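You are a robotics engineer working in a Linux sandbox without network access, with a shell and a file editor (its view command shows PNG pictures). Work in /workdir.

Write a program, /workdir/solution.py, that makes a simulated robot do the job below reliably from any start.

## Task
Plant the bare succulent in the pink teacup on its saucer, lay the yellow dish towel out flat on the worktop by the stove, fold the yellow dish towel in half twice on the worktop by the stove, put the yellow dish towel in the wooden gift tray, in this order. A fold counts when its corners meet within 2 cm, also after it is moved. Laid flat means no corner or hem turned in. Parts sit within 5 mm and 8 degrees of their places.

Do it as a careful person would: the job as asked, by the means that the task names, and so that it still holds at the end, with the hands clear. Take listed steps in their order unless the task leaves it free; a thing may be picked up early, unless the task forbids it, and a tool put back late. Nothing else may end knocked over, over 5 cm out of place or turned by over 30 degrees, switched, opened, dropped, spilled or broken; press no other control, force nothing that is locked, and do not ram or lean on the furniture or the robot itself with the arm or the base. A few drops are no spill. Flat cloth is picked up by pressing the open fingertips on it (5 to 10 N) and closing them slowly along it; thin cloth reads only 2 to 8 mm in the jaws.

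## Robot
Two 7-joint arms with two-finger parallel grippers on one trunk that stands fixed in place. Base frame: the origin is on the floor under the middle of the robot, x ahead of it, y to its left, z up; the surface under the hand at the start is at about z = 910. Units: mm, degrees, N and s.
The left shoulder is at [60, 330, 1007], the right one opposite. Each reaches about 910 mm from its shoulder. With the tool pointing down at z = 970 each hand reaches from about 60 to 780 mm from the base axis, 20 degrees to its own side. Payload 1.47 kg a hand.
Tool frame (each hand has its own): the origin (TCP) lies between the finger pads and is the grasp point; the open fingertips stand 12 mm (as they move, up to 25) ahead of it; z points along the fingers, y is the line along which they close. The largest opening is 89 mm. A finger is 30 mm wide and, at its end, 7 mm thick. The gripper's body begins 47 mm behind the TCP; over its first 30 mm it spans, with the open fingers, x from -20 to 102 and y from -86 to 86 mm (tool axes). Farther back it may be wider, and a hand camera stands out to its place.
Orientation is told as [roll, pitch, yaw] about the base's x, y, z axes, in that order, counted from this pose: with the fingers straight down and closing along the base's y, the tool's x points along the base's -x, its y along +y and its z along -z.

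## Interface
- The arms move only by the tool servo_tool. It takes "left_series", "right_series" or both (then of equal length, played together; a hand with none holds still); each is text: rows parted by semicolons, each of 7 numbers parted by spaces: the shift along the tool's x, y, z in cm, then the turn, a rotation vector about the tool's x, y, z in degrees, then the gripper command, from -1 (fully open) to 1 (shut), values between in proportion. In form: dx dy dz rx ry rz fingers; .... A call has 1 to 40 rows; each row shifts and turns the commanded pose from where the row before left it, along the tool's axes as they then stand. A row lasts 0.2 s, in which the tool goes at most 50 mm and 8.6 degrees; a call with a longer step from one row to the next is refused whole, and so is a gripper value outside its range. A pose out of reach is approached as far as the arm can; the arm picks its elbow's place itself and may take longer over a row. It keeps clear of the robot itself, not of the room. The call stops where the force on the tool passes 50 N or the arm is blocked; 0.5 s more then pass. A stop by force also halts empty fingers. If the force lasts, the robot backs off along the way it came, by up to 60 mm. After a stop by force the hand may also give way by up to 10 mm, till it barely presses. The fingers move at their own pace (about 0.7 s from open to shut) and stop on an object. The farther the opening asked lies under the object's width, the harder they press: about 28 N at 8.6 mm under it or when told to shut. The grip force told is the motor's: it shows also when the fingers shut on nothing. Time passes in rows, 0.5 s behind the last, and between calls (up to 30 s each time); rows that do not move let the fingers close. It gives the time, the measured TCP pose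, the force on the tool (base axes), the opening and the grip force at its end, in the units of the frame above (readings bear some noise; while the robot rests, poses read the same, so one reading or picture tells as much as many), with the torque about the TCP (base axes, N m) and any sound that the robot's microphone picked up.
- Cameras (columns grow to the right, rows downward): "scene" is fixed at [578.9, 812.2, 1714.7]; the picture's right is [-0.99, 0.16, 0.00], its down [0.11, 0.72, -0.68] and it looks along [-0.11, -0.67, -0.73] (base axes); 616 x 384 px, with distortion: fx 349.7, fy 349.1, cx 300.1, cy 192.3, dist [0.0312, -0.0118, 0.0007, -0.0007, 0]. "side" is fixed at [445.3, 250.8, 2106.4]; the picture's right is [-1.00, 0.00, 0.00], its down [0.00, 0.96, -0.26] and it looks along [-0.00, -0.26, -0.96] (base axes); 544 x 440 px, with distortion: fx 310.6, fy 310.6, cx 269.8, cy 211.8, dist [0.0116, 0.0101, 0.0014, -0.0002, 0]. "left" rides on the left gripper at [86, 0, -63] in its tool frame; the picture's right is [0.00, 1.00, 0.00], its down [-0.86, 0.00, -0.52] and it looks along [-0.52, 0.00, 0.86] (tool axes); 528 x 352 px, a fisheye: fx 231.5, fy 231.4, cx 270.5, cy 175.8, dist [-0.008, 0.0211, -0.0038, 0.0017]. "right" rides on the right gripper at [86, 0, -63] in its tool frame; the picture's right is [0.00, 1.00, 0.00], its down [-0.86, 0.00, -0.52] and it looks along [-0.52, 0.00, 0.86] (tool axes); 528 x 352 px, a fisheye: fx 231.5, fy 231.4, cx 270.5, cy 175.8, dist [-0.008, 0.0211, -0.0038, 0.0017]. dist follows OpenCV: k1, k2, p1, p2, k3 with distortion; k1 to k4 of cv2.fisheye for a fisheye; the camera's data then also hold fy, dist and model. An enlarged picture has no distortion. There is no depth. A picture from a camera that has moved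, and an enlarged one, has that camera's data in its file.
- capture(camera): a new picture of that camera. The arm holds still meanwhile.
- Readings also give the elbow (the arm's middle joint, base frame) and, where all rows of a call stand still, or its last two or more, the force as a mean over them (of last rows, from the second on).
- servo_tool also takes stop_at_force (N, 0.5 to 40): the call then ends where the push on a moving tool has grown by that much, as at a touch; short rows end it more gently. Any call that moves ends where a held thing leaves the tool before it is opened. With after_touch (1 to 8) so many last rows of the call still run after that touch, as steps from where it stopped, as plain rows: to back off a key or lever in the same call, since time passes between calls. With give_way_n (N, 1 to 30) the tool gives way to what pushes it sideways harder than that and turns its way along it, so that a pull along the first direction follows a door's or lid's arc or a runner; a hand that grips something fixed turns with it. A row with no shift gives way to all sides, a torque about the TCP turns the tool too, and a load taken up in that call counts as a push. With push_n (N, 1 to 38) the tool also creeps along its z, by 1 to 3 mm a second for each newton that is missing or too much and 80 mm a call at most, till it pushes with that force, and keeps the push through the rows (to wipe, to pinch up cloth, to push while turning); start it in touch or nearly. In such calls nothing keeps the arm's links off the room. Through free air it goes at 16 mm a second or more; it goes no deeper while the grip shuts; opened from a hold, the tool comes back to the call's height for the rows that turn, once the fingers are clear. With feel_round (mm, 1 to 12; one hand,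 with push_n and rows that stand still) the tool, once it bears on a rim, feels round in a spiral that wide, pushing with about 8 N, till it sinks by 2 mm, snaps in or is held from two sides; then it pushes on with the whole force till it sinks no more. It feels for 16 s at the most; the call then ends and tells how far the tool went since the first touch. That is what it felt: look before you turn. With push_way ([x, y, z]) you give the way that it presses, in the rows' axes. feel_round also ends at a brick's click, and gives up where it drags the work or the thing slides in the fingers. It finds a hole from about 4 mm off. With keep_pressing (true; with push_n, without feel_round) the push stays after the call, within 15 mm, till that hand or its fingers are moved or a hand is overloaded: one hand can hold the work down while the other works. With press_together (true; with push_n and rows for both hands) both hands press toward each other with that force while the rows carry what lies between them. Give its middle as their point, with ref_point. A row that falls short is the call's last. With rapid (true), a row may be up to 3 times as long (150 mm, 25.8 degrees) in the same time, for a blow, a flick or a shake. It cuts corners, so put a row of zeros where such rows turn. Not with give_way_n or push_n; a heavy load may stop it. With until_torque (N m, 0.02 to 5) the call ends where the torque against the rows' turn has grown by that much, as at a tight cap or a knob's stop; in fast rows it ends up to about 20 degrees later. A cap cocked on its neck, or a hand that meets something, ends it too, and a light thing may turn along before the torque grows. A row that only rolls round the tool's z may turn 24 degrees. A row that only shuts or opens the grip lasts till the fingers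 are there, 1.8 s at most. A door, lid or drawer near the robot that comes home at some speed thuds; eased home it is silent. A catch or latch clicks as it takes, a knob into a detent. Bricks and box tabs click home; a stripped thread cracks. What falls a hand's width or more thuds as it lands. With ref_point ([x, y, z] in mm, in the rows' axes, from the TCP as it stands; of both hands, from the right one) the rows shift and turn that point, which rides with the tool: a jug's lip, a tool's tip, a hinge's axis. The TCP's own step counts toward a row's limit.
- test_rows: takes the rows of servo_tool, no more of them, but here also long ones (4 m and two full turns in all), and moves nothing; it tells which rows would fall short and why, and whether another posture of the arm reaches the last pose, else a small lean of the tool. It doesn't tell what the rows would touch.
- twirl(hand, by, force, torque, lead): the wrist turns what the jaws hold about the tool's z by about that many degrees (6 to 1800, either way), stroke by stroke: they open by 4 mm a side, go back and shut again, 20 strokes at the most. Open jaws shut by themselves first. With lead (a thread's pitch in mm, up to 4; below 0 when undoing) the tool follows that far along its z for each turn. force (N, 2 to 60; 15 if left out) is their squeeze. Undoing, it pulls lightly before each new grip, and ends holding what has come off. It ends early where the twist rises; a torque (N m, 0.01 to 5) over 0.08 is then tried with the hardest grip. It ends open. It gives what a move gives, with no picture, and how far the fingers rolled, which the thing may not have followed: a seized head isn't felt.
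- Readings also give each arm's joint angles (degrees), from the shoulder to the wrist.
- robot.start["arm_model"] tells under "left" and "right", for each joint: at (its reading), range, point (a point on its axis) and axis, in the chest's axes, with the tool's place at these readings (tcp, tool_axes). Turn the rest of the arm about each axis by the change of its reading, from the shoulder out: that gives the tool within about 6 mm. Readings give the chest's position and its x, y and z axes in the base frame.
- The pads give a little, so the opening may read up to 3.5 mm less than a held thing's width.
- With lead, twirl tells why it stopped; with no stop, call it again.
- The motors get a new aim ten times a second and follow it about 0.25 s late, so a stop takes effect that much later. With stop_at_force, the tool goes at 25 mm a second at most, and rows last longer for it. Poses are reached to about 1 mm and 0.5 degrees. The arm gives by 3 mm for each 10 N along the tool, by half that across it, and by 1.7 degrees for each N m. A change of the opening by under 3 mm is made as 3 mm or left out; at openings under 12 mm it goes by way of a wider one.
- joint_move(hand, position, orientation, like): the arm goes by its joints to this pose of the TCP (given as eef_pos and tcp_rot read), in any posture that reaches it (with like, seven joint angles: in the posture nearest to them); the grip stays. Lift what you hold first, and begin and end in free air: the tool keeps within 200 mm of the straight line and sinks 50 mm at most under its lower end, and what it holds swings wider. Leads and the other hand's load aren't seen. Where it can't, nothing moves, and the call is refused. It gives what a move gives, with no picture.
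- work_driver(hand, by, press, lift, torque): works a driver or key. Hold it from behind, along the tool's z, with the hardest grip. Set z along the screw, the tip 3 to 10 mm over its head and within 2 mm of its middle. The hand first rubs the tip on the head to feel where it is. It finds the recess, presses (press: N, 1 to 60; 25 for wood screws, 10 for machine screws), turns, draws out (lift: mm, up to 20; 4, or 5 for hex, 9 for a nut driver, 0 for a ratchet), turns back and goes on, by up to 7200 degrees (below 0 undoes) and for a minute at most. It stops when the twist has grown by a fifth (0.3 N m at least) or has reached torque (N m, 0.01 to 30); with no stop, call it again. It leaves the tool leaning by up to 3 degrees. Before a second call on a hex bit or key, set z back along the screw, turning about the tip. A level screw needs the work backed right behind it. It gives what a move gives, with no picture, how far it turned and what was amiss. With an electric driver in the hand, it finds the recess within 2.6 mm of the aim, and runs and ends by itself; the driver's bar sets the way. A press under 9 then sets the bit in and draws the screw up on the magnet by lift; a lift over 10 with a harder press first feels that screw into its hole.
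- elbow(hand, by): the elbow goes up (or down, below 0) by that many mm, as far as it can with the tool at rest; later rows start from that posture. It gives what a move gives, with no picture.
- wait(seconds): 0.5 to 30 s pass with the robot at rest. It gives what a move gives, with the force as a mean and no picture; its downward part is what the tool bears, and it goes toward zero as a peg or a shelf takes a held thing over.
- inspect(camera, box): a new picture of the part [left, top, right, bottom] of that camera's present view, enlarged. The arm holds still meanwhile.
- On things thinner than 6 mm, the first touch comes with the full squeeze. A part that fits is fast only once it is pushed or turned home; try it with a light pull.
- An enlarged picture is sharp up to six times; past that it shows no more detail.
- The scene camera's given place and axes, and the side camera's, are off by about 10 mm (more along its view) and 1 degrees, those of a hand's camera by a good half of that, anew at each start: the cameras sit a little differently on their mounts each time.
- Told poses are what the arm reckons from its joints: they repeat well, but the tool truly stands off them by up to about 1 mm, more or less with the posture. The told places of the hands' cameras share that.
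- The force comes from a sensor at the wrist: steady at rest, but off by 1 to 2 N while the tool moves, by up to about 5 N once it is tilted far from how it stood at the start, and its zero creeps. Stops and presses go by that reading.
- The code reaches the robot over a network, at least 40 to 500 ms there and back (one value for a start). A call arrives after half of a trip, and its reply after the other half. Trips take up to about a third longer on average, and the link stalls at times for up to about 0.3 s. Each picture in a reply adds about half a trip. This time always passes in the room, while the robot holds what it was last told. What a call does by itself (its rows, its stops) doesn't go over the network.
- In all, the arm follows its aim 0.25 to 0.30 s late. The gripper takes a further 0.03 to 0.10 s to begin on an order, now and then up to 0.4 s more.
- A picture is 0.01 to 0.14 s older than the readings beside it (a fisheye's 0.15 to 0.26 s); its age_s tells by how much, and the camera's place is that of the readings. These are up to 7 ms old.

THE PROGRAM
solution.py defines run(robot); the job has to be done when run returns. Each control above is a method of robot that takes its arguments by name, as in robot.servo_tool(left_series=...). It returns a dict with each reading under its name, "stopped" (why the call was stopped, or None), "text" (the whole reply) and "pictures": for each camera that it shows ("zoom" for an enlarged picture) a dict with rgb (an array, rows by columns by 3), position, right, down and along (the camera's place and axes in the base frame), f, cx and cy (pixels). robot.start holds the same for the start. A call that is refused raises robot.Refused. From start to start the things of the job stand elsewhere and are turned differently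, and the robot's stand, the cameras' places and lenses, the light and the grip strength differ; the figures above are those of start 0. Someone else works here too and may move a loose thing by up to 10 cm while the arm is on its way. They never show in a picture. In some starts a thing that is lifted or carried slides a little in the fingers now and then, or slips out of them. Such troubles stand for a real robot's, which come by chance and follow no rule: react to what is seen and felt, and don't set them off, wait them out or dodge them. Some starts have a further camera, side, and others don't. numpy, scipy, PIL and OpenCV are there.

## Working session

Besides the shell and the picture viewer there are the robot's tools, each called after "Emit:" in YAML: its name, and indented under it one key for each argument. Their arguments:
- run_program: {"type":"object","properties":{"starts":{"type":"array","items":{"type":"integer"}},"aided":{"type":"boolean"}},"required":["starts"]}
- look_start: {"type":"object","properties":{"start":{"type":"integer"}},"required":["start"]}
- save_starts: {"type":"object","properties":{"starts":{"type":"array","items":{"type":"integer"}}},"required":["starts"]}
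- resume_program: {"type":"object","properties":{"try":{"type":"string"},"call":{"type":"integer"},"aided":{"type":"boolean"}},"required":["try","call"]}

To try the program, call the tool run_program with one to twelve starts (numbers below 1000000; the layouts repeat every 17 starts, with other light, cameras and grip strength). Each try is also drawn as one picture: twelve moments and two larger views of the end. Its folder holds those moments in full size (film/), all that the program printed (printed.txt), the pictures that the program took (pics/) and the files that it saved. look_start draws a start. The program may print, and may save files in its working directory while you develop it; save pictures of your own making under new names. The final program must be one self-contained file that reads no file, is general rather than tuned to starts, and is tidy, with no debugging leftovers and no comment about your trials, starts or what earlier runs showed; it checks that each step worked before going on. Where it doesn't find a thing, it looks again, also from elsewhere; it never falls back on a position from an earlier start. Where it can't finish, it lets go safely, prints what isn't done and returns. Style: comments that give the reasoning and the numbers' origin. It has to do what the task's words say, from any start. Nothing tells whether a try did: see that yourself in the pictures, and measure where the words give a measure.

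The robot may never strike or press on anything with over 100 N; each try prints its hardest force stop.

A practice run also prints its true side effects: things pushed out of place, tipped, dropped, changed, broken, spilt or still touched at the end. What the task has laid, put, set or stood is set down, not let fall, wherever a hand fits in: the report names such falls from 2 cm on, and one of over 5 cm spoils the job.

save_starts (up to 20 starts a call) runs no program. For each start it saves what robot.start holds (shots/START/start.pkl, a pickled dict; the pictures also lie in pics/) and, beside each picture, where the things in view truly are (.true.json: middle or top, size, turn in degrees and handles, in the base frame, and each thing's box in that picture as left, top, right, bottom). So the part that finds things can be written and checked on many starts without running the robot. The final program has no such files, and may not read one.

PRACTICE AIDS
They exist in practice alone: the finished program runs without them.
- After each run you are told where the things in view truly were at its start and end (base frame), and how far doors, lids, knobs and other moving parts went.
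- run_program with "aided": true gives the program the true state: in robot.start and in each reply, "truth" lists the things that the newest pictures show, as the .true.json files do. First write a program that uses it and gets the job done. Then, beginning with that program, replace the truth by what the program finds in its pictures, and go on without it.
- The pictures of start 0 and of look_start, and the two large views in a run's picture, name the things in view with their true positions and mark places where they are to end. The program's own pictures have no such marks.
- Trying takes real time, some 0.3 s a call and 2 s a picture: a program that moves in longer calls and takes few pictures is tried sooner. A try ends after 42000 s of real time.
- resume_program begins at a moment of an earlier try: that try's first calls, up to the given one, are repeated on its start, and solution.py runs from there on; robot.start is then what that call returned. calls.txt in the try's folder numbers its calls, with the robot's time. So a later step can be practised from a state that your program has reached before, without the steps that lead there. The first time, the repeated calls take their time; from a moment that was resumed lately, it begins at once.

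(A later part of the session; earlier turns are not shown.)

```bash
cd /workdir && cat src/a_motion.py && cat src/e_things.py
```

```text
"""Plants the succulent in the teacup on its saucer, then lays the dish towel flat, folds it
twice and puts it in the gift tray.

Everything is found with the hands' cameras, which are first calibrated on the worktop's grain.
The crumpled towel is passed from hand to hand till a short edge is held, and is drawn up over
the worktop's front, which combs it flat. Each step is judged from a picture or from the jaws'
reading, and is begun anew if it has not worked.

Lengths are in mm and angles in degrees, in the base frame. The worktop's front is the edge that
faces the robot; a heading counts anticlockwise from x.
"""
from contextlib import suppress

import cv2
import numpy as np
from scipy import ndimage
from scipy.optimize import least_squares
from scipy.spatial.distance import cdist
from scipy.spatial.transform import Rotation
from scipy.stats import theilslopes

HANDS = ("left", "right")
OTHER = {"left": "right", "right": "left"}
SHOULDER = {"left": np.array([60.0, 330.0]), "right": np.array([60.0, -330.0])}
FINGERS_DOWN = np.diag([-1.0, 1.0, -1.0])  # the tool's axes at roll = pitch = yaw = 0
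OPEN = 89.0                                # the largest opening, mm
UP = np.array([0.0, 0.0, 1.0])
SIDE = {"left": 1.0, "right": -1.0}        # the sign of y on each hand's own side
INWARD = {"left": 270.0, "right": 90.0}    # the yaw at which the cameras face each other
CRUISE = 1090.0                            # a TCP height that clears all but the far clutter


    """Things are not as a step needs them; the hands let go and the step begins anew."""


class Failed(Exception):
    """A step that could not be done; the text says why."""


def persist(step, let_go, done=None, tries=6):
    """Does the step till it runs through or, if it has a test, till that passes."""
    trouble = "it did not come out right"
    for left in range(tries, -1, -1):
        try:
            if done and done():
                return
            if left:
                step()
                if not done:
                    return
        except Again as error:
            trouble = str(error)
            print("Trying again:", trouble)
            let_go()
    raise Failed(trouble)


def unit(v):
    v = np.asarray(v, float)
    return v / max(np.linalg.norm(v), 1e-9)


def heading(v):
    return float(np.degrees(np.arctan2(v[1], v[0])))


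def way(degrees):
    return np.array([np.cos(np.radians(degrees)), np.sin(np.radians(degrees))])


def wrap(degrees):
    return (degrees + 180.0) % 360.0 - 180.0


def at(xy, z):
    return np.array([xy[0], xy[1], z], float)


def dist(a, b):
    return float(np.linalg.norm(np.asarray(a, float) - np.asarray(b, float)))


class Pose:
    """A tool pose with its opening.

    yaw is where the hand's camera faces with the fingers down (the jaws close across that
    way), and is not wrapped, so that it also says which way round the wrist goes. lean is a
    level vector: the fingers swing out toward it by its length in degrees.
    """

    def __init__(self, p, yaw, lean=(0.0, 0.0), width=OPEN):
        self.p, self.yaw = np.array(p, float), float(yaw)
        self.lean, self.width = np.array(lean, float), float(width)

    def but(self, **changes):
        return Pose(**{**vars(self), **changes})

    def shifted(self, by):
        return self.but(p=self.p + by)

    def toward(self, other, share):
        return Pose(**{k: v + (getattr(other, k) - v) * share for k, v in vars(self).items()})

    @property
    def axes(self):
        swing = Rotation.from_rotvec([self.lean[1], -self.lean[0], 0.0], degrees=True)
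        return (swing * Rotation.from_euler("z", self.yaw, degrees=True)).as_matrix() @ FINGERS_DOWN


def wrist_yaw(hand, xy, yaw):
    """The turn of this yaw that the wrist has: its stops lie where the camera faces away
    from the shoulder, so it covers the one full turn from that heading on."""
    out = heading(np.asarray(xy[:2]) - SHOULDER[hand])
    return out + (yaw - out) % 360.0


def stretch(hand, pose):
    """How far the wrist's bend would lie from the shoulder. By the arm's model the bend is
    247 mm behind the TCP and 76 mm beside the tool's axis, and the straight arm spans 649 mm."""
    z = pose.axes[:, 2]
    back = pose.p - 247 * z - at(SHOULDER[hand], 1007)
    return float(np.hypot(back @ z, np.linalg.norm(np.cross(back, z)) - 76))


def in_reach(hand, pose, toward=None):
    """The pose with the least lean that brings it well within reach. The lean is along the
    tool's x unless a heading is given, so that both fingertips stay level."""
    for degrees in range(0, 81, 2):
        for side in (way(pose.yaw), -way(pose.yaw)) if toward is None else (way(toward),):
            leaned = pose.but(lean=pose.lean + degrees * side)
            if stretch(hand, leaned) < 628:
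                return leaned
    return pose


def raised(hand, pose):
    """A high pose within reach: the fingers lean away from the shoulder as far as it takes."""
    return in_reach(hand, pose, heading(pose.p[:2] - SHOULDER[hand]))


def parked(hand):
    return Pose((270, SIDE[hand] * 400, 1200), INWARD[hand])


class Arms:
    """Turns poses in the base frame into rows, and keeps the newest readings."""

    def __init__(self, robot):
        self.robot, self.now = robot, robot.start
        self.aim = {}
        for hand in HANDS:
            held = self.now[hand + "_grip_force"] > 5
            self.aim[hand] = self.measured(hand, 0.0 if held else self.opening(hand))

    def call(self, name, **arguments):
        reply = getattr(self.robot, name)(**arguments)
        if "left_eef_pos" in reply:
            self.now = reply
        return reply

    def axes(self, hand):
        turn = Rotation.from_euler("xyz", self.now[hand + "_tcp_rot"], degrees=True)
        return turn.as_matrix() @ FINGERS_DOWN

    def place(self, hand):
        return np.array(self.now[hand + "_eef_pos"], float)

    def opening(self, hand):
        return float(self.now[hand + "_gripper_width"])

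    def force(self, hand):
        return np.array(self.now[hand + "_wrist_force"], float)

    def measured(self, hand, width):
        axes, p = self.axes(hand), self.place(hand)
        lean = unit(axes[:2, 2]) * np.degrees(np.arccos(np.clip(-axes[2, 2], -1, 1)))
        turn = Pose(p, 0, lean).axes.T @ axes
        yaw = -heading(turn[:2, 0])
        # The last joint reads zero with the camera facing the shoulder; it settles the turn.
        last = self.now[hand + "_joint angles"][6] * (1 if hand == "left" else -1)
        rough = heading(p[:2] - SHOULDER[hand]) + 180 + last
        return Pose(p, rough + wrap(yaw - rough), lean, width)

    def plan(self, goals, speed, turn_rate, least_rows):
        """Poses row by row through the goals, the hands in step."""
        track = {hand: [self.aim[hand]] for hand in goals}
        for leg in zip(*goals.values()):
            rows = least_rows
            for hand, goal in zip(goals, leg):
                start = track[hand][-1]
                turn = abs(goal.yaw - start.yaw) + dist(goal.lean, start.lean)
                rows = max(rows, dist(goal.p, start.p) / (0.2 * speed), turn / (0.2 * turn_rate))
            rows = int(np.ceil(rows - 0.005))
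            for hand, goal in zip(goals, leg):
                start = track[hand][-1]
                track[hand] += [start.toward(goal, (i + 1) / rows) for i in range(rows)]
        return track

    @staticmethod
    def series(poses):
        rows = []
        for a, b in zip(poses, poses[1:]):
            shift = a.axes.T @ (b.p - a.p) / 10
            turn = Rotation.from_matrix(a.axes.T @ b.axes).as_rotvec(degrees=True)
            grip = np.clip(1 - 2 * b.width / OPEN, -1, 1)
            rows.append(" ".join(f"{v:.4f}" for v in (*shift, *turn, grip)))
        return "; ".join(rows)

    def move(self, goals, speed=230.0, turn_rate=42.0, least_rows=1, **options):
        """Moves the hands through their goals ({hand: pose or list of poses}); True if all
        arrived. The default paces are just under a row's limits of 50 mm and 8.6 degrees."""
        goals = {h: g if isinstance(g, list) else [g] for h, g in goals.items()}
        track = self.plan(goals, speed, turn_rate, least_rows)
        rows = len(next(iter(track.values()))) - 1
        for first in range(0, rows, 40):
            part = {hand: poses[first:first + 41] for hand, poses in track.items()}
            reply = self.call("servo_tool", **options,
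                              **{h + "_series": self.series(p) for h, p in part.items()})
            arrived = not reply["stopped"]
            for hand, poses in part.items():
                real = self.measured(hand, poses[-1].width)
                arrived &= dist(real.p, poses[-1].p) < 8 or "push_n" in options
                # Rows count from the commanded pose, from which a loaded arm stands off.
                loaded = np.linalg.norm(self.force(hand)) > 3 and not options
                self.aim[hand] = poses[-1] if arrived and loaded else real
            if not arrived:
                return False
        return True

    def askew(self, hand):
        """Near a joint's stop the arm swings its elbow out, and leaves it there till the forearm
        comes down on the worktop. With the elbow on top the third joint reads zero."""
        return abs(self.now[hand + "_joint angles"][2]) > 40

    def straighten(self, hand, pose):
        """Takes a pose in free air by the joints, with the elbow on top."""
        out = heading(pose.p[:2] - SHOULDER[hand])
        like = [-SIDE[hand] * out, 0, 0, 90, 0, 90, SIDE[hand] * (pose.yaw - out - 180)]
        turn = Rotation.from_matrix(pose.axes @ FINGERS_DOWN).as_euler("xyz", degrees=True)
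        with suppress(self.robot.Refused):  # then the arm goes on as it stands
            self.call("joint_move", hand=hand, position=pose.p.tolist(), orientation=turn.tolist(), like=like)
        self.aim[hand] = self.measured(hand, self.aim[hand].width)

    def arch(self, hand, goal):
        """The way up, across and down to the goal, never low over the things."""
        start = self.aim[hand]
        level = max(CRUISE, min(start.p[2], goal.p[2]))
        return [raised(hand, pose.but(p=at(pose.p, max(pose.p[2], level)))) for pose in (start, goal)] + [goal]

    def travel(self, goals):
        """Takes empty hands to their goals ({hand: pose}); True if all arrived."""
        for short in (False, True):
            if short or any(map(self.askew, goals)):
                tops = {hand: self.arch(hand, goal)[:2] for hand, goal in goals.items()}
                self.move(tops, least_rows=0)
                for hand in goals:
                    if (short or self.askew(hand)) and self.place(hand)[2] > CRUISE - 20:
                        self.straighten(hand, tops[hand][1])
            arrived = self.move({hand: self.arch(hand, goal) for hand, goal in goals.items()}, least_rows=0)
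            if arrived or self.now["stopped"]:
                break
        return arrived

    def touch(self, hand, depth, force=3.0, speed=25.0):
        """Lowers the hand till it meets something; False if nothing came within the depth."""
        self.move({hand: self.aim[hand].shifted(-depth * UP)}, speed, stop_at_force=force)
        return bool(self.now["stopped"])


def pink(light, red, yellow):
    """The glaze measures 0.2 in red and -0.18 in yellow; nothing else here has both."""
    return np.minimum(red, -yellow) / 0.16


def lit_pink(light, red, yellow):
    """The saucer catches more light: from a green of 185 on its red is overexposed, and the loss
    is made up. Glare then passes too, but is far smaller than the saucer."""
    return pink(light, red + np.maximum(light - np.log(185), 0), yellow)


def leaf(light, red, yellow):
    """The rosette measures about -0.3 in red. Grey things reach -0.13, and the garden things
    nearby are far bluer or yellower."""
    return np.minimum((-red - 0.12) / 0.12, (0.45 - np.abs(yellow)) / 0.1)


def soil(light, red, yellow):
    """The root ball measures 0.5 darker than the worktop and 0.13 in red; shade is not red."""
    return np.minimum(np.minimum((np.median(light) - light) / 0.35, red / 0.1), (yellow + 0.05) / 0.08)


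def wood(light, red, yellow):
    """The tray measures 0.07 and more in red and 0.13 and more in yellow, but is not as purely
    yellow as the towel."""
    return np.minimum(np.minimum(red / 0.07, yellow / 0.14), (0.4 + 2 * red - yellow) / 0.15)


class Thing:
    """A rigid thing, known by its colour and by its outline at one height over its foot: a
    circle (half is its radius) or a rectangle (half its length and width)."""

    turns = range(-90, 90, 4)  # the headings at which an outline that is not round is tried

    def __init__(self, name, colour, height, half):
        self.name, self.colour, self.height, self.half = name, colour, height, np.atleast_1d(half)
        self.xy, self.heading, self.foot = None, 0.0, TABLE

    def outside(self, offsets, degrees):
        """How far these offsets from its middle lie outside the outline."""
        if len(self.half) == 1:
            return np.linalg.norm(offsets, axis=-1) - self.half[0]
        return (np.abs(offsets @ np.c_[way(degrees), way(degrees + 90)]) - self.half).max(-1)

    def fit(self, layer, sheet, headings):
        """Where the outline best parts the layer's high values inside from low ones outside."""
        band = 4 * sheet.step
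        cells = int((np.linalg.norm(self.half) + 2 * band) / sheet.step)
        offsets = Sheet.around((0, 0), cells * sheet.step, sheet.step).xy
        found = []
        for degrees in headings:
            edge = self.outside(offsets, degrees) / band
            kernel = -edge * np.exp(-edge ** 2 * 2)
            kernel /= 2 * np.where(edge < 0, kernel[edge < 0].sum(), -kernel[edge > 0].sum())
            score = cv2.filter2D(layer.astype(np.float32), -1, kernel, borderType=cv2.BORDER_CONSTANT)
            cell = np.unravel_index(score.argmax(), score.shape)
            found.append((score[cell], sheet.point(cell), degrees))
        return max(found, key=lambda match: match[0])

    def layer(self, eyes, views, sheet, level):
        """1 where the views show its colour, -1 where they don't, 0 where they show nothing."""
        total, count = 0.0, 0
        for view in views:
            *tones, seen = eyes.tones(view, sheet, level)
            total, count = total + seen * (2 * np.clip(self.colour(*tones), 0, 1) - 1), count + seen
        return total / np.maximum(count, 1)

    def spot(self, eyes, views, sheet):
        """Notes where the views show it; False if under a third of its outline is to be seen."""
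        layer = self.layer(eyes, views, sheet, self.foot + self.height)
        score, xy, degrees = self.fit(layer, sheet, [0] if len(self.half) == 1 else self.turns)
        if len(self.half) == 2:
            score, xy, degrees = self.fit(layer, sheet, degrees + np.arange(-3, 3.1, 0.5))
        if score > 0.35:
            self.xy, self.heading = xy, degrees
        return score > 0.35


class Toppled(Thing):
    """The teacup as seen from above when it may lie on its side. Its heading is its foot's."""

    turns = range(0, 360, 5)

    def __init__(self, cup):
        super().__init__(cup.name, lit_pink, 26, (33, 29))
        self.cup, self.stands = cup, True

    def outside(self, offsets, degrees):
        """Measured on its pictures: 63 mm between its bowed ends, and from 57 to 40 mm wide."""
        along, across = np.moveaxis(offsets @ np.c_[way(degrees), way(degrees + 90)], -1, 0)
        return np.maximum(np.abs(along - 1.5) - 31.5 + across ** 2 / 140,
                          np.abs(across) - np.interp(along, (-20, 5, 21), (28.5, 27, 20)))

    def spot(self, eyes, views, sheet):
        """Standing, it is about 0.8 darker inside than on its rim; lying, it is light all over."""
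        cup = self.cup
        self.stands = cup.spot(eyes, views, sheet)
        if self.stands:
            light, out = eyes.tones(views[0], sheet, TABLE + cup.height)[0], cup.outside(sheet.xy - cup.xy, 0)
            self.stands = np.percentile(light[out < 0], 90) - np.median(light[out < -12]) > 0.35
            self.xy = cup.xy
        return self.stands or super().spot(eyes, views, sheet)


def sweep(eyes):
    """Views of the whole worktop from other places than the survey's, one by one."""
    for hand, y in (("right", -300), ("right", -620), ("left", 0), ("left", 300), ("left", 560)):
        for x, yaw in ((640, 180), (380, INWARD[hand])):
            eyes.arms.travel({hand: vantage(hand, at((x, y), TABLE), yaw, 420),
                              OTHER[hand]: parked(OTHER[hand])})
            yield eyes.snap(hand)


def find(eyes, thing, views=()):
    """Finds the thing in these views, or else looks for it all over the worktop."""
    if views and thing.spot(eyes, views, eyes.worktop):
        return
    if not any(thing.spot(eyes, [view], eyes.worktop) for view in sweep(eyes)):
        raise Failed(f"the {thing.name} was not found")


def clutter(eyes, views):
    """The worktop's cells that no view shows as bare: its tones stay within about 0.1."""
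    bare = np.zeros(eyes.worktop.shape, bool)
    for view in views:
        light, red, yellow, seen = eyes.tones(view, eyes.worktop, TABLE + 10)
        odd = np.maximum(np.hypot(red, yellow) / 0.16, (light - np.median(light[seen])) / 0.7)
        bare |= seen & (cv2.GaussianBlur(np.minimum(odd, 2), (0, 0), 1.0) < 1)
    return ndimage.binary_opening(~bare)
```

```bash
cd /workdir && cat src/h_plant.py
```

```text
WELL = 5.0       # the height of the saucer's well, on which the cup stands
BEDDED = 17.0    # the height of the succulent's foot when it sits in the cup on the saucer
CLEAR_Y = -290   # from here on to the right the saucer is out of the towel's way


class Planter:
    """The right hand's work: the cup on its saucer, and the succulent in the cup.

    A grip is a pair of angles: the yaw counted from the way the arm points, which keeps the
    wrist alike from place to place, and the lean toward that yaw.
    """

    hand = "right"

    def __init__(self, arms, eyes, views):
        self.arms, self.eyes = arms, eyes
        self.saucer = Thing("saucer", lit_pink, 18, 56.5)
        self.cup = Thing("teacup", pink, 52, 27)
        self.plant = Thing("succulent", leaf, 52, 21)
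        self.toppled = Toppled(self.cup)
        others = clutter(eyes, views)
        for thing in (self.saucer, self.cup, self.plant):
            find(eyes, thing, views)
            others &= thing.outside(eyes.worktop.xy - thing.xy, 0) > 22
        self.room = gap_to(others, eyes.worktop.step)
        self.goal, self.cup_grip, self.tried = self.saucer.xy, (180, 0), []

    def pose(self, xy, height, grip, width):
        """Leaning fingers stand back a little, so that their pads still meet the thing's middle."""
        yaw = heading(xy - SHOULDER[self.hand]) + grip[0]
        return Pose(at(xy - grip[1] / 6 * way(yaw), TABLE + height), yaw, grip[1] * way(yaw), width)

    def clearance(self, xy, moved):
        """The free radius round these places; the thing that is to be moved does not count."""
        free = self.eyes.worktop.read(self.room, xy)
        for thing, radius in ((self.cup, 45), (self.plant, 26)):  # with handle and leaf tips
            if thing is not moved and thing.foot == TABLE:
                free = np.minimum(free, np.linalg.norm(xy - thing.xy, axis=-1) - radius)
        return free

    def choose_grip(self, thing, goal, height, width, awkward=lambda yaw: 0.0):
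        """The grip that keeps the hand clearest of the wall and of other things, both at the
        thing and at its goal, and within reach over both. A retry prefers a new one."""
        finger, link = width / 2 + 10, width / 2 + 42
        hull = np.array([(x, side * y, z) for x, y, z in (
            (-15, finger, 20), (15, finger, 20), (-20, link, -47), (20, link, -47), (60, 30, -47),
            (102, 25, -47), (-40, 40, -150), (40, 40, -150)) for side in (1, -1)])

        def cost(grip):
            poses = [self.pose(xy, height, grip, width) for xy in (thing.xy, goal)]
            points = np.array([pose.p + hull @ pose.axes.T for pose in poses])
            # Behind the fingers the hand has to pass over the cup, which is 52 mm high.
            hard = (np.maximum(points[..., 0] - (self.eyes.wall - 15), 0).max()
                    + np.maximum(TABLE + 58 - points[:, 4:, 2], 0).max()
                    + max(max(stretch(self.hand, pose.shifted(80 * UP)) for pose in poses) - 635, 0))
            soft = np.maximum(25 - self.clearance(points[..., :2], thing), 0).sum() + awkward(poses[0].yaw)
            stale = sum(dist(xy, thing.xy) < 15 and abs(turn - grip[0]) < 30 for xy, turn in self.tried)
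            return 100 * hard + soft + 50 * stale + 0.7 * abs(grip[1]) + 0.05 * abs(grip[0] - 180)

        best = min(((turn, lean) for turn in range(9, 352, 9) for lean in range(-45, 26, 5)), key=cost)
        self.tried.append((thing.xy, best[0]))
        return best

    def glance(self, thing):
        """Checks from right over the thing that nobody has moved it while the hand came; True if
        it has been, and its place is then noted anew. So slanting a view is good to 12 mm only."""
        before = thing.xy
        view = self.eyes.snap(self.hand, lowest=0.5)  # the thing shows between the fingers
        if not thing.spot(self.eyes, [view], Sheet.around(before, 170, 1.0)):
            raise Again(f"the {thing.name} is not where it was")
        if dist(thing.xy, before) < 16:
            thing.xy = before
        return thing.xy is not before

    def holding(self):
        """The jaws are never asked to shut on these things, so they push only on one of them."""
        return self.arms.now[self.hand + "_grip_force"] > 5 and self.arms.aim[self.hand].width > 0

    def move(self, *poses, **options):
        held = self.holding()
        arrived = self.arms.move({self.hand: list(poses)}, **options)
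        if held and not self.holding():
            raise Again("what the hand carried slipped out")
        if not arrived:
            raise Again(self.arms.now["stopped"] or "a pose was out of reach")

    def let_go(self):
        """Sets down what the hand holds, and withdraws."""
        if self.holding():
            self.arms.touch(self.hand, self.arms.place(self.hand)[2] - TABLE - 30, 2.0)
        self.withdraw()

    def withdraw(self):
        """Opens just clear of what stands between the fingers, and rises."""
        arms, hand = self.arms, self.hand
        pose = arms.aim[hand].but(width=max(arms.opening(hand) + 16 * self.holding(), arms.aim[hand].width))
        arms.move({hand: [pose] * 3 + [raised(hand, pose.but(p=at(pose.p, CRUISE)))]}, speed=120)

    def look_at(self, thing, height=240):
        """Finds the thing anew from straight above; gives the close view of it."""
        for _ in range(3):
            guess, target = thing.xy, at(thing.xy, TABLE + 40)
            self.arms.travel({self.hand: vantage(self.hand, target, 180, height)})
            view = self.eyes.close_up(self.hand, target, 110)
            if not thing.spot(self.eyes, [view], Sheet.around(guess, 130, 1.0)):
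                self.arms.travel({self.hand: vantage(self.hand, target, 180, 400)})
                find(self.eyes, thing, [self.eyes.snap(self.hand)])
            elif dist(thing.xy, guess) < 25:
                return view
        raise Again(f"the {thing.name} could not be seen clearly")

    def saucer_clear(self):
        """Chooses the saucer's place out of the towel's way, to the right and if it can toward
        the wall, and tells whether it stands there."""
        saucer = self.saucer
        self.look_at(saucer)
        places = np.vstack([saucer.xy, Sheet((380, -450), (680, -150), 10).xy.reshape(-1, 2)])
        far = np.linalg.norm(places - saucer.xy, axis=1)
        paths = saucer.xy + np.linspace(0, 1, 30)[:, None, None] * (places - saucer.xy)
        room = self.clearance(paths, saucer).min(0)
        cost = 3 * np.maximum(places[:, 1] - CLEAR_Y, 0) + 0.5 * np.maximum(560 - places[:, 0], 0) + 0.2 * far
        if not self.toppled.stands:  # the fingers need the worktop on both sides of a lying cup
            cost += 10 * np.maximum(125 - np.linalg.norm(places - self.cup.xy, axis=1), 0)
        # A slide has to be worth it, and to pass the other things by more than the saucer's radius.
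        self.goal = places[np.argmin(cost + 35 * (far > 0) + 1e4 * (room < min(70, room[0] - 2)))]
        return dist(self.goal, saucer.xy) == 0

    def slide_saucer(self):
        """Slides the empty saucer by a fingertip in its well."""
        arms, hand, saucer = self.arms, self.hand, self.saucer
        grip = self.choose_grip(saucer, self.goal, 30, 0)
        arms.travel({hand: self.pose(saucer.xy, 110, grip, 0)})
        if self.glance(saucer):
            raise Again("the saucer has been moved")
        self.move(self.pose(saucer.xy, 45, grip, 0))
        arms.touch(hand, 25)
        arms.move({hand: self.pose(self.goal, arms.aim[hand].p[2] - TABLE, grip, 0)}, speed=80, push_n=4)
        arms.move({hand: arms.aim[hand].shifted(80 * UP)})
        saucer.xy = self.goal

    def bearing(self, view, xy, colour, height, radii):
        """The heading in which this colour shows most, at these distances from a place."""
        sheet, headings = Sheet.around(xy, 70, 1.0), np.arange(0, 360, 2.0)
        layer = np.clip(colour(*self.eyes.tones(view, sheet, TABLE + height)[:3]), 0, 1)
        spokes = sheet.read(layer, xy + np.arange(*radii)[:, None, None] * way(headings).T)
        return headings[ndimage.gaussian_filter1d(spokes.mean(0), 6, mode="wrap").argmax()]

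    def reach(self, thing, grip, height, width):
        """Brings the open jaws down round the thing, with a stop at the first touch."""
        pose = lambda xy, over: self.pose(xy, thing.foot - TABLE + height + over, grip, width)
        self.arms.travel({self.hand: pose(thing.xy, 65)})
        if thing.foot == TABLE and self.glance(thing):
            raise Again(f"the {thing.name} has been moved")
        self.move(pose(thing.xy, 50))
        self.arms.move({self.hand: pose(thing.xy, 0)}, stop_at_force=2.5)
        # A finger would meet the thing's top 20 mm or more too high. A later touch is the leaning
        # hand on a neighbour, and the grip holds as well from there.
        if dist(self.arms.place(self.hand), pose(thing.xy, 0).p) > 10:
            raise Again(f"the open jaws did not get down round the {thing.name}")

    def bring(self, thing, grip, clear, seat, play):
        """Carries the held thing over the saucer, its foot at the height clear, and lowers it.
        If it lands more than play above its seat it is on an edge, and is tried a little aside."""
        arms, hand, saucer = self.arms, self.hand, self.saucer
        held = arms.aim[hand]
        above = held.p[2] - thing.foot
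        level = lambda xy, foot: self.pose(xy, above + foot, grip, held.width)
        # It is lifted no higher than it takes to see the saucer, or to pass over what is on the way.
        high = max(clear, 45) if self.clearance(np.linspace(thing.xy, saucer.xy), thing).min() > 48 else 78
        self.move(level(thing.xy, high), level(saucer.xy, high), speed=130)
        if self.glance(saucer):
            self.move(level(saucer.xy, high), speed=130)
            saucer.spot(self.eyes, [self.eyes.snap(hand, lowest=0.5)], Sheet.around(saucer.xy, 100, 1.0))
        xy = saucer.xy
        landings = []
        for offset in [np.zeros(2)] + [(2 + play) * way(degrees) for degrees in (0, 180, 60, 240, 120, 300)] + [None]:
            last, xy = xy, min(landings, key=lambda landing: landing[0])[1] if offset is None else saucer.xy + offset
            self.move(level(last, clear), level(xy, clear), speed=100)
            arms.touch(hand, clear, 2.0, 20)
            foot = arms.place(hand)[2] - TABLE - above
            landings.append((round(foot / play), xy))
            if foot < seat + play:
                break
        self.withdraw()

    def cup_seated(self):
        """Whether the cup's dark mouth, 24 mm in radius, shows over the saucer's middle."""
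        view, cup = self.look_at(self.saucer), self.cup
        sheet = Sheet.around(self.saucer.xy, 60, 0.5)
        light = self.eyes.tones(view, sheet, TABLE + WELL + cup.height)[0]
        contrast, xy, _ = Thing("mouth", None, cup.height, 24).fit(np.median(light) - light, sheet, [0])
        cup.foot = TABLE
        if contrast > 0.12 and dist(xy, self.saucer.xy) < 25:
            cup.xy, cup.foot = xy, TABLE + WELL
        return dist(cup.xy, self.saucer.xy) < 3 and cup.foot > TABLE

    def cup_stands(self):
        """Whether the teacup stands upright. Its place is noted, and the heading of its handle or,
        if it lies, of its foot."""
        cup, toppled = self.cup, self.toppled
        toppled.xy = cup.xy
        view = self.look_at(toppled)
        cup.xy = toppled.xy
        cup.heading = self.bearing(view, cup.xy, pink, 36, (36, 44)) if toppled.stands else toppled.heading
        return toppled.stands

    def right_cup(self):
        if dist(self.cup.xy, self.saucer.xy) < 115:
            self.make_room()
            if self.cup_stands():
                return
        self.stand_up(self.cup, 35, 80)

    def put_cup(self):
        arms, hand, cup = self.arms, self.hand, self.cup
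        if cup.foot == TABLE:
            persist(self.right_cup, self.let_go, self.cup_stands, tries=10)
            # The fingers pass the handle if they close at least 55 degrees from it.
            self.cup_grip = self.choose_grip(cup, self.saucer.xy, 38, 80,
                                             lambda yaw: 10 * max(abs(wrap(2 * (yaw - cup.heading))) - 70, 0))
        self.reach(cup, self.cup_grip, 38, 80)
        arms.move({hand: arms.aim[hand].but(width=45)}, least_rows=4)
        if not (self.holding() and arms.opening(hand) < 58):
            raise Again("the teacup is not in the jaws")
        self.bring(cup, self.cup_grip, 22, WELL, 1.5)

    def planted(self, within=3.7):
        """Whether the rosette shows over the saucer's middle; the view is good to about 1 mm."""
        view, plant = self.look_at(self.saucer), self.plant
        last, plant.foot = plant.xy, TABLE + BEDDED
        if not (plant.spot(self.eyes, [view], Sheet.around(self.saucer.xy, 60, 1.0))
                and dist(plant.xy, self.saucer.xy) < 20):
            plant.xy, plant.foot = last, TABLE
        return dist(plant.xy, self.saucer.xy) < within and plant.foot > TABLE

    def grip_lightly(self, thing):
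        """Closing in the smallest steps, the jaws stop at their lightest grip; gives its width."""
        for width in range(52, 30, -3):
            self.arms.move({self.hand: self.arms.aim[self.hand].but(width=width)}, least_rows=2)
            if self.holding():
                return width
        raise Again(f"the {thing.name} is not in the jaws")

    def plant_stands(self):
        """Whether the succulent stands upright: its rosette then shows 2300 mm2, and half of that
        from the side. If it lies, the rosette's place and the root ball's heading are noted."""
        plant, view = self.plant, self.look_at(self.plant)
        sheet = Sheet.around(plant.xy, 70, 1.0)
        rosette = largest(closed(plant.layer(self.eyes, [view], sheet, TABLE + 22) > 0, 3, sheet.step))
        if rosette.sum() > 1700:
            return True
        plant.xy = sheet.xy[rosette].mean(0)
        plant.heading = self.bearing(view, plant.xy, soil, 20, (24, 46))
        return False

    def stand_up(self, thing, height, width):
        """The succulent and the teacup both lie about 78 degrees from upright, so the hand takes
        them leaning 45 one way and sets them down leaning 33 the other. That needs room, and a foot
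        that points away from the arm; if the thing does not lie so, it is first laid so."""
        hand, shoulder = self.hand, SHOULDER[self.hand]
        free = lambda xy: np.minimum(self.clearance(xy, thing), self.saucer.outside(xy - self.saucer.xy, 0))
        rays = way(np.arange(-30, 56, 5)).T
        place = shoulder + 450 * rays[free(shoulder + np.arange(350, 571, 20)[:, None, None] * rays).min(0).argmax()]
        turn = wrap(thing.heading - heading(thing.xy - shoulder))
        if dist(thing.xy, place) < 45 and abs(turn) < 35:
            grip, last, heights = (180 + turn, -45), (180, 33), (55, 80, 75)
        else:
            grip = self.choose_grip(thing, place, height, width, lambda yaw: 2 * abs(wrap(2 * (yaw - thing.heading))))
            high = 50 if free(np.linspace(thing.xy, place)).min() > 55 else 100
            last, heights = (np.clip((grip[0] - turn) % 360, 12, 348), grip[1]), (high, high, 42)
        # It may have rolled against something tall, so the hand feels its way down from high up.
        self.arms.travel({hand: raised(hand, self.pose(thing.xy, 240, grip, width))})
        self.move(*[self.pose(thing.xy, z, grip, width) for z in (100, height)], stop_at_force=2.5)
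        width = self.grip_lightly(thing)
        self.move(self.pose(thing.xy, heights[0], grip, width),
                  *[self.pose(place, z, last, width) for z in heights[1:]], speed=130)
        thing.xy = place
        self.let_go()

    def put_plant(self):
        if self.plant.foot == TABLE:
            persist(lambda: self.stand_up(self.plant, 31, 66), self.let_go, self.plant_stands, tries=10)
        grip = self.choose_grip(self.plant, self.saucer.xy, 70, 66)
        self.reach(self.plant, grip, 70, 66)
        self.grip_lightly(self.plant)
        self.bring(self.plant, grip, 66, BEDDED, 5.0)

    def make_room(self):
        persist(self.slide_saucer, self.let_go, self.saucer_clear)

    def run(self):
        persist(self.put_cup, self.let_go, self.cup_seated, tries=8)
        persist(self.put_plant, self.let_go, self.planted, tries=8)
```

```bash
cd /workdir && cat src/b_view.py src/c_eyes.py src/d_cloth.py
```

```text
TABLE = 910.0  # the worktop's height, from the robot's description


class Sheet:
    """A grid on which pictures are laid out: rows along x, columns along y, or along z if it
    stands upright."""

    def __init__(self, low, high, step, upright=False):
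        self.low, self.step, self.upright = np.array(low, float), step, upright
        self.shape = tuple(np.round((np.array(high) - self.low) / step).astype(int) + 1)
        self.xy = self.point(np.moveaxis(np.indices(self.shape), 0, -1))

    @classmethod
    def around(cls, centre, half, step):
        return cls(np.asarray(centre[:2]) - half, np.asarray(centre[:2]) + half, step)

    def point(self, cell):
        return self.low + np.asarray(cell) * self.step

    def read(self, layer, xy):
        """The layer's values at these points; zero off the grid."""
        cells = np.moveaxis((np.asarray(xy) - self.low) / self.step, -1, 0)
        flat = ndimage.map_coordinates(layer.astype(np.float32), cells.reshape(2, -1), order=1)
        return flat.reshape(cells.shape[1:])


class View:
    """A hand camera's picture with its pose. mount holds the camera's shift (mm) and turn
    (degrees) on the hand, in its own axes, against the place that the robot tells. Only the
    part down to lowest (rad under the axis) is used: the fingertips begin at 0.15."""

    def __init__(self, hand, picture, mount, lowest=0.13):
        self.hand, self.picture, self.rgb = hand, picture, np.asarray(picture["rgb"])
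        self.lowest = lowest
        told = np.array([picture[k] for k in ("right", "down", "along")], float).T
        self.axes = told @ Rotation.from_rotvec(mount[3:], degrees=True).as_matrix()
        self.eye = np.array(picture["position"], float) + told @ mount[:3]
        self.focal = np.array([picture["f"], picture.get("fy", picture["f"])], float)
        self.middle = np.array([picture["cx"], picture["cy"]], float)

    def pixel(self, points):
        """Where the points lie in the picture, and whether they show there."""
        local = (np.asarray(points, float) - self.eye) @ self.axes
        across = np.maximum(np.linalg.norm(local[..., :2], axis=-1, keepdims=True), 1e-9)
        angle = np.arctan2(across, local[..., 2:])
        if self.picture.get("model") == "fisheye":
            radius = angle * np.polyval([*self.picture["dist"][::-1], 1.0], angle ** 2)
        else:
            radius = np.tan(np.minimum(angle, 1.5))
        side = local[..., :2] / across
        uv = self.middle + self.focal * radius * side
        inside = (uv >= 1).all(-1) & (uv <= np.array(self.rgb.shape[1::-1]) - 2).all(-1)
        # The lens goes dark from 1.08 rad out.
        return uv, inside & (angle[..., 0] < 1.05) & ((angle * side)[..., 1] < self.lowest)

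    def lay_out(self, sheet, level=TABLE):
        """The picture as seen square on to the sheet, true for what lies at that level."""
        points = np.dstack([sheet.xy, np.full(sheet.shape, level)])
        uv, seen = self.pixel(points[..., [0, 2, 1]] if sheet.upright else points)
        return cv2.remap(self.rgb, uv.astype(np.float32), None, cv2.INTER_LINEAR), seen


def grain_matches(views, sheet):
    """Pairs of places at which two views put the same patch of the worktop's grain."""
    half, search = 16, 11  # cells of 2 mm: 64 mm patches, and twice the mounts' stated error
    grains = []
    for view in views:
        rgb, seen = view.lay_out(sheet)
        grey = np.log(rgb.mean(2, dtype=np.float32) + 10)
        # Only the dark top itself lies at a known height: not its glare, nor what stands on it.
        level = cv2.GaussianBlur(grey, (0, 0), 3)
        seen &= (level < np.median(level[seen]) + 0.5) & (vividness(rgb) < 0.3)
        clear = ndimage.minimum_filter(seen, 2 * half + 5, mode="constant")
        grains.append((cv2.GaussianBlur(grey, (0, 0), 0.8) - level, clear))
    found, edge = [], half + search
    for i, j in zip(*np.triu_indices(len(views), 1)):
        (one, clear), (two, clear_too) = grains[i], grains[j]
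        spots = np.argwhere((clear & clear_too)[edge:-edge:half, edge:-edge:half]) * half + edge
        for r, c in spots:
            score = cv2.matchTemplate(two[r - edge:r + edge + 1, c - edge:c + edge + 1],
                                      one[r - half:r + half + 1, c - half:c + half + 1],
                                      cv2.TM_CCOEFF_NORMED)
            y, x = np.unravel_index(score.argmax(), score.shape)
            if score[y, x] > 0.55 and 0 < min(y, x) and max(y, x) < 2 * search:
                slope = np.array(np.gradient(score[y - 1:y + 2, x - 1:x + 2]))[:, 1, 1]
                bend = np.array([np.diff(score[y - 1:y + 2, x], 2), np.diff(score[y, x - 1:x + 2], 2)])
                shift = np.array([y, x]) - search - slope / np.minimum(bend[:, 0], -1e-6)
                found.append((i, j, *sheet.point((r, c)), *sheet.point(shift + (r, c))))
    return np.array(found).reshape(-1, 6)


def vividness(rgb):
    smooth = cv2.GaussianBlur(rgb.astype(np.float32), (0, 0), 1.5)
    return np.ptp(smooth, axis=2) / (smooth.max(2) + 40)


def calibrate(views):
    """The cameras' mounts that make these views, taken with differently turned wrists, agree
    on the worktop's grain. The stated error of some 5 mm would miss the saucer's well."""
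    sheet = Sheet((198, -700), (822, 700), 2.0)  # as far as the views overlap
    mounts = np.zeros(12)

    def remounted(values):
        return [View(v.hand, v.picture, values.reshape(2, 6)[HANDS.index(v.hand)]) for v in views]

    for _ in range(2):
        current = remounted(mounts)
        matches = grain_matches(current, sheet)
        which = matches[:, :2].astype(int)
        points = np.dstack([matches[:, 2:].reshape(-1, 2, 2), np.full(which.shape, TABLE)])
        eyes, axes = np.array([v.eye for v in current]), np.array([v.axes for v in current])
        rays = np.einsum("nkij,nki->nkj", axes[which], points - eyes[which])

        def misses(values):
            trial = remounted(values)
            eye = np.array([v.eye for v in trial])[which]
            ray = np.einsum("nkij,nkj->nki", np.array([v.axes for v in trial])[which], rays)
            hit = eye + ray * (TABLE - eye[..., 2:]) / ray[..., 2:]
            return np.r_[(hit[:, 0, :2] - hit[:, 1, :2]).ravel(), values / np.tile([6, 6, 6, .6, .6, .6], 2)]

        mounts = least_squares(misses, mounts, loss="cauchy", f_scale=1.0).x
    return dict(zip(HANDS, mounts.reshape(2, 6)))


CAMERA = np.array([86.0, 0.0, -63.0])    # a hand's camera in its tool frame
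SIGHT = np.array([-0.26, 0.0, 0.966])    # the middle of its free view, clear of the fingertips


def vantage(hand, target, yaw, height):
    """A pose whose camera looks at the target from this far above it: straight down if the
    arm reaches, else from as little toward the shoulder as it takes."""
    for pull in range(0, 600, 10):
        eye = target + at(pull * unit(SHOULDER[hand] - target[:2]), height)
        pose = Pose(eye, yaw)
        for _ in range(8):
            pose.lean += np.degrees(unit(target - eye) - pose.axes @ SIGHT)[:2]
        pose.p = eye - pose.axes @ CAMERA
        if stretch(hand, pose) < 620:
            break
    return pose.but(yaw=wrist_yaw(hand, pose.p, yaw))


class Eyes:
    """The hands' cameras, with their mounts and colour casts as measured on the worktop."""

    def __init__(self, arms):
        self.arms = arms
        self.mount = {hand: np.zeros(6) for hand in HANDS}
        self.cast = {hand: np.zeros(3) for hand in HANDS}
        self.front = self.wall = None  # the x of the worktop's front edge and of the wall behind it
        self.worktop = None            # a sheet between the two, as wide as the hands reach

    def snap(self, hand, **options):
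        picture = self.arms.call("capture", camera=hand)["pictures"][hand]
        return View(hand, picture, self.mount[hand], **options)

    def close_up(self, hand, target, radius):
        """An enlarged picture of what lies within this radius of the target."""
        wide = self.snap(hand)
        uv, _ = wide.pixel(target)
        half = max(30, wide.focal[0] * np.arctan2(radius, dist(target, wide.eye)))
        size = np.array(wide.rgb.shape[1::-1])
        uv = np.clip(uv, 30, size - 30)
        box = np.r_[np.maximum(uv - half, 0), np.minimum(uv + half, size)]
        reply = self.arms.call("inspect", camera=hand, box=[int(v) for v in box])
        return View(hand, reply["pictures"]["zoom"], self.mount[hand])

    def survey(self):
        """Three views from each hand, a quarter turn apart, which settle the mounts and show
        the whole worktop."""
        views = []
        for x, y, z, turn, lean in ((400, 330, 1270, 0, (0, 0)), (500, 250, 1240, 90, (12, 0)),
                                    (420, 270, 1230, 180, (0, 0))):
            self.arms.move({hand: Pose((x, SIDE[hand] * y, z), INWARD[hand] - SIDE[hand] * turn, lean)
                            for hand in HANDS})
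            self.arms.call("wait", seconds=0.5)
            views += [self.snap(hand) for hand in HANDS]
        self.mount = calibrate(views)
        views = [View(view.hand, view.picture, self.mount[view.hand]) for view in views]
        self.find_edges(views)
        sheet = Sheet((self.front + 15, -500), (self.wall - 10, 500), 4.0)
        for hand in HANDS:
            laid = [view.lay_out(sheet) for view in views if view.hand == hand]
            tone = np.log(np.vstack([rgb[seen] for rgb, seen in laid]) + 4.0)
            bare = tone[:, 1] < np.median(tone[:, 1])  # the darker half is worktop
            self.cast[hand] = np.median(tone[bare] - tone[bare, 1:2], axis=0)
        return views

    def find_edges(self, views):
        """Going away from the robot, the brightness peaks in the middle of the worktop's white trim,
        which is 13 mm wide, and steps up at the wall. Blur shifts that step by 3 mm."""
        sheet = Sheet((80, -400), (950, 400), 1.0)
        layers = [self.tones(view, sheet) for view in views]
        profile = np.nanmedian(np.hstack([np.where(seen, light, np.nan) for light, _, _, seen in layers]), axis=1)
        x = sheet.xy[:, 0, 0]
        self.front = x[np.argmin(ndimage.gaussian_filter1d(profile, 8, order=2) * (x < 400))] - 6.5
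        self.wall = x[np.argmax(ndimage.gaussian_filter1d(profile, 3, order=1) * (x > self.front + 550))] - 3
        self.worktop = Sheet((self.front + 5, -850), (self.wall, 800), 3.0)

    def tones(self, view, sheet, level=TABLE):
        """Layers of log brightness, red over green, and green over blue, with where they were
        seen. The colours count from the worktop's, which takes out light and camera."""
        rgb, seen = view.lay_out(sheet, level)
        tone = np.log(cv2.GaussianBlur(rgb.astype(np.float32), (0, 0), 0.8) + 4) - self.cast[view.hand]
        red, green, blue = np.moveaxis(tone.astype(np.float32), -1, 0)
        return green, red - green, green - blue, seen


def gap_to(mask, step):
    """Each cell's distance from the mask, mm."""
    return cv2.distanceTransform((~mask).astype(np.uint8), cv2.DIST_L2, cv2.DIST_MASK_PRECISE) * step


def closed(mask, radius, step):
    return gap_to(gap_to(mask, step) > radius, step) > radius - step


def opened(mask, radius, step):
    return ~closed(~mask, radius, step)


def largest(mask):
    labels, count = ndimage.label(mask)
    return labels == 1 + np.argmax(np.bincount(labels.ravel(), minlength=2)[1:]) if count else mask


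def outline(mask, sheet):
    """The mask's outer edge, anticlockwise from above, a point every 2 mm."""
    contours, _ = cv2.findContours(mask.astype(np.uint8), cv2.RETR_EXTERNAL, cv2.CHAIN_APPROX_NONE)
    ring = sheet.point(max(contours, key=len)[:, 0, ::-1])
    ring = ndimage.gaussian_filter1d(ring, 1.0, axis=0, mode="wrap")
    if cv2.contourArea(ring.astype(np.float32), True) < 0:
        ring = ring[::-1]
    ring = np.vstack([ring, ring[:1]])
    run = np.r_[0, np.cumsum(np.linalg.norm(np.diff(ring, axis=0), axis=1))]
    return np.array([np.interp(np.arange(0, run[-1], 2.0), run, v) for v in ring.T]).T


class Tip:
    """A pointed place of the towel's outline. Its two hems leave it along the headings
    hems[0] and hems[1]; the cloth lies anticlockwise from the first."""

    def __init__(self, xy, hems):
        self.xy, self.hems = np.array(xy, float), tuple(hems)
        self.angle = (hems[1] - hems[0]) % 360
        self.inward = hems[0] + self.angle / 2
        self.square = 72 < self.angle < 108  # as a corner of the cloth is, unless it is folded


class Cloth:
    """The towel's outline in one view, laid out on a sheet at the given level."""

    def __init__(self, eyes, view, sheet, level=TABLE + 2):
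        self.sheet, self.view, self.level, step = sheet, view, level, sheet.step
        light, red, yellow, self.seen = eyes.tones(view, sheet, level)
        # The checks measure about 1 in green over blue and 0.1 in red over green; the tray's
        # wood has 0.25 and 0.13. Red is the first to be overexposed, and then tells nothing.
        washed = light > np.log(225)
        checks = self.seen & (yellow - 2 * red > 0.3) & (yellow > 0.45) & ((red > -0.15) | washed)
        checks = ndimage.binary_opening(checks, iterations=max(1, round(1.5 / step)))
        away = gap_to(checks, step)
        # The bands between them, and along some hems, are 14 mm wide, no darker than the
        # checks, less red than wood and warmer than glare; the worktop is half as bright.
        blur = lambda layer: cv2.GaussianBlur(layer.astype(np.float32), (0, 0), 12 / step)
        shade = blur(light * checks) / np.maximum(blur(checks), 1e-6)
        shade = np.maximum(shade, np.sum(light * checks) / max(checks.sum(), 1) - 0.15)
        glaring = shade > np.log(205)
        bands = (light > shade - np.where(glaring, 0.12, 0.3)) & (yellow - 3 * red > 0.03)
        bands &= (yellow + red > -0.13) | washed & glaring
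        # The worktop's front has a white trim, from which only a band's tint of 0.28 tells it.
        body = closed(checks | bands & (yellow > 0.15) & (away < 16), 9, step)
        bands &= (sheet.xy[..., 0] > eyes.front + 25) & (away < 22)
        # The marble's white veins are narrower than a band with the checks behind it.
        body |= opened(ndimage.binary_fill_holes(closed(body | bands, 1.5 * step, step)), 7, step)
        body = ndimage.binary_opening(body & self.seen, iterations=max(1, round(1.5 / step)))
        self.mask = ndimage.binary_fill_holes(largest(closed(body, 4, step)))
        self.area = self.mask.sum() * step ** 2
        self.yellow, self.found = yellow, self.area > 2000  # a few checks at least
        self.ring = outline(self.mask, sheet) if self.found else np.zeros((0, 2))

    def tips(self, widest=130):
        """The outline's corners of under so many degrees that lie well inside the view."""
        ring, found = self.ring, []
        if len(ring) < 60:
            return found
        ahead, behind = np.roll(ring, -14, 0) - ring, np.roll(ring, 14, 0) - ring
        angle = np.degrees(np.arctan2(*behind.T[::-1]) - np.arctan2(*ahead.T[::-1])) % 360
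        clear = self.sheet.read(gap_to(~np.pad(self.seen[1:-1, 1:-1], 1), self.sheet.step), ring) > 5
        for i in np.flatnonzero((angle == ndimage.minimum_filter1d(angle, 21, mode="wrap"))
                                & (angle < widest) & clear):
            lines = []
            for sign in (1, -1):
                arm = ring[(i + sign * np.arange(3, 26)) % len(ring)]
                along = np.linalg.svd(arm - arm.mean(0))[2][0]
                lines.append((arm.mean(0), along * np.sign(along @ (arm[-1] - arm[0]))))
            (p, u), (q, v) = lines
            meet = p + u * np.linalg.lstsq(np.c_[u, -v], q - p, rcond=None)[0][0]
            found.append(Tip(meet if dist(meet, ring[i]) < 8 else ring[i], (heading(u), heading(v))))
        return found

    def weave(self, xy, radius):
        """The heading of the pattern's bands round a place, to a quarter turn."""
        near = np.linalg.norm(self.sheet.xy - xy, axis=-1) < radius
        near &= gap_to(~self.mask, self.sheet.step) > 4
        gx, gy = np.gradient(cv2.GaussianBlur(self.yellow, (0, 0), 1.5 / self.sheet.step))
        slope = (gx + 1j * gy)[near]
        return float(np.degrees(np.angle(np.sum(slope ** 4 / (np.abs(slope) ** 2 + 1e-12)))) / 4)


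class Patch:
    """The four-sided figure that fits the towel's outline, its corners anticlockwise. flaw is
    how far its border strays from the outline: a turned-in corner or a flap shows there."""

    def __init__(self, cloth):
        ring = cloth.ring
        box = cv2.boxPoints(cv2.minAreaRect(ring.astype(np.float32))).astype(float)
        box = box[np.argsort([heading(p - box.mean(0)) for p in box])]
        lines = []
        for a, b in zip(box, np.roll(box, -1, 0)):
            u, length = unit(b - a), dist(a, b)
            along, inside = (ring - a) @ u, (ring - a) @ (-u[1], u[0])
            marks = np.linspace(0.15, 0.85, 15) * length
            edge = [inside[np.abs(along - mark) < 4].min() for mark in marks]
            slope, offset = theilslopes(edge, marks)[:2]
            lines.append((a + offset * np.array([-u[1], u[0]]), u + slope * np.array([-u[1], u[0]])))
        self.corners = np.array([p + u * np.linalg.solve(np.c_[u, -v], q - p)[0]
                                 for (p, u), (q, v) in zip(np.roll(lines, 1, 0), lines)])
        self.centre = self.corners.mean(0)
        self.edges = np.roll(self.corners, -1, 0) - self.corners
        self.sides = np.linalg.norm(self.edges, axis=1)
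        border = self.corners + np.linspace(0, 1, 120)[:, None, None] * self.edges
        self.flaw = cdist(border.reshape(-1, 2), ring).min(1).max()
        # The side that faces the robot, whether it is a long one, and the turn that squares it.
        front = np.argmin(self.edges[:, 1] / self.sides)
        self.crosswise = self.sides[front] + self.sides[front - 2] > self.sides.sum() / 2
        self.slant = wrap(-90 - heading(self.edges[front]))
        self.hems = [self.hem(ring, i) for i in np.roll(range(4), -front)]

    def hem(self, ring, i):
        """A side's ends, left and right as seen from outside. Where more than a small corner is
        missing, it ends where the outline leaves it."""
        a, u = self.corners[i], unit(self.edges[i])
        along, inside = (ring - a) @ u, np.abs((ring - a) @ (-u[1], u[0]))
        along = along[inside < inside.min() + 20]
        return np.array([corner if cdist([corner], ring).min() < 32 else a + end * u
                         for corner, end in ((a, along.min()), (a + self.edges[i], along.max()))])
```

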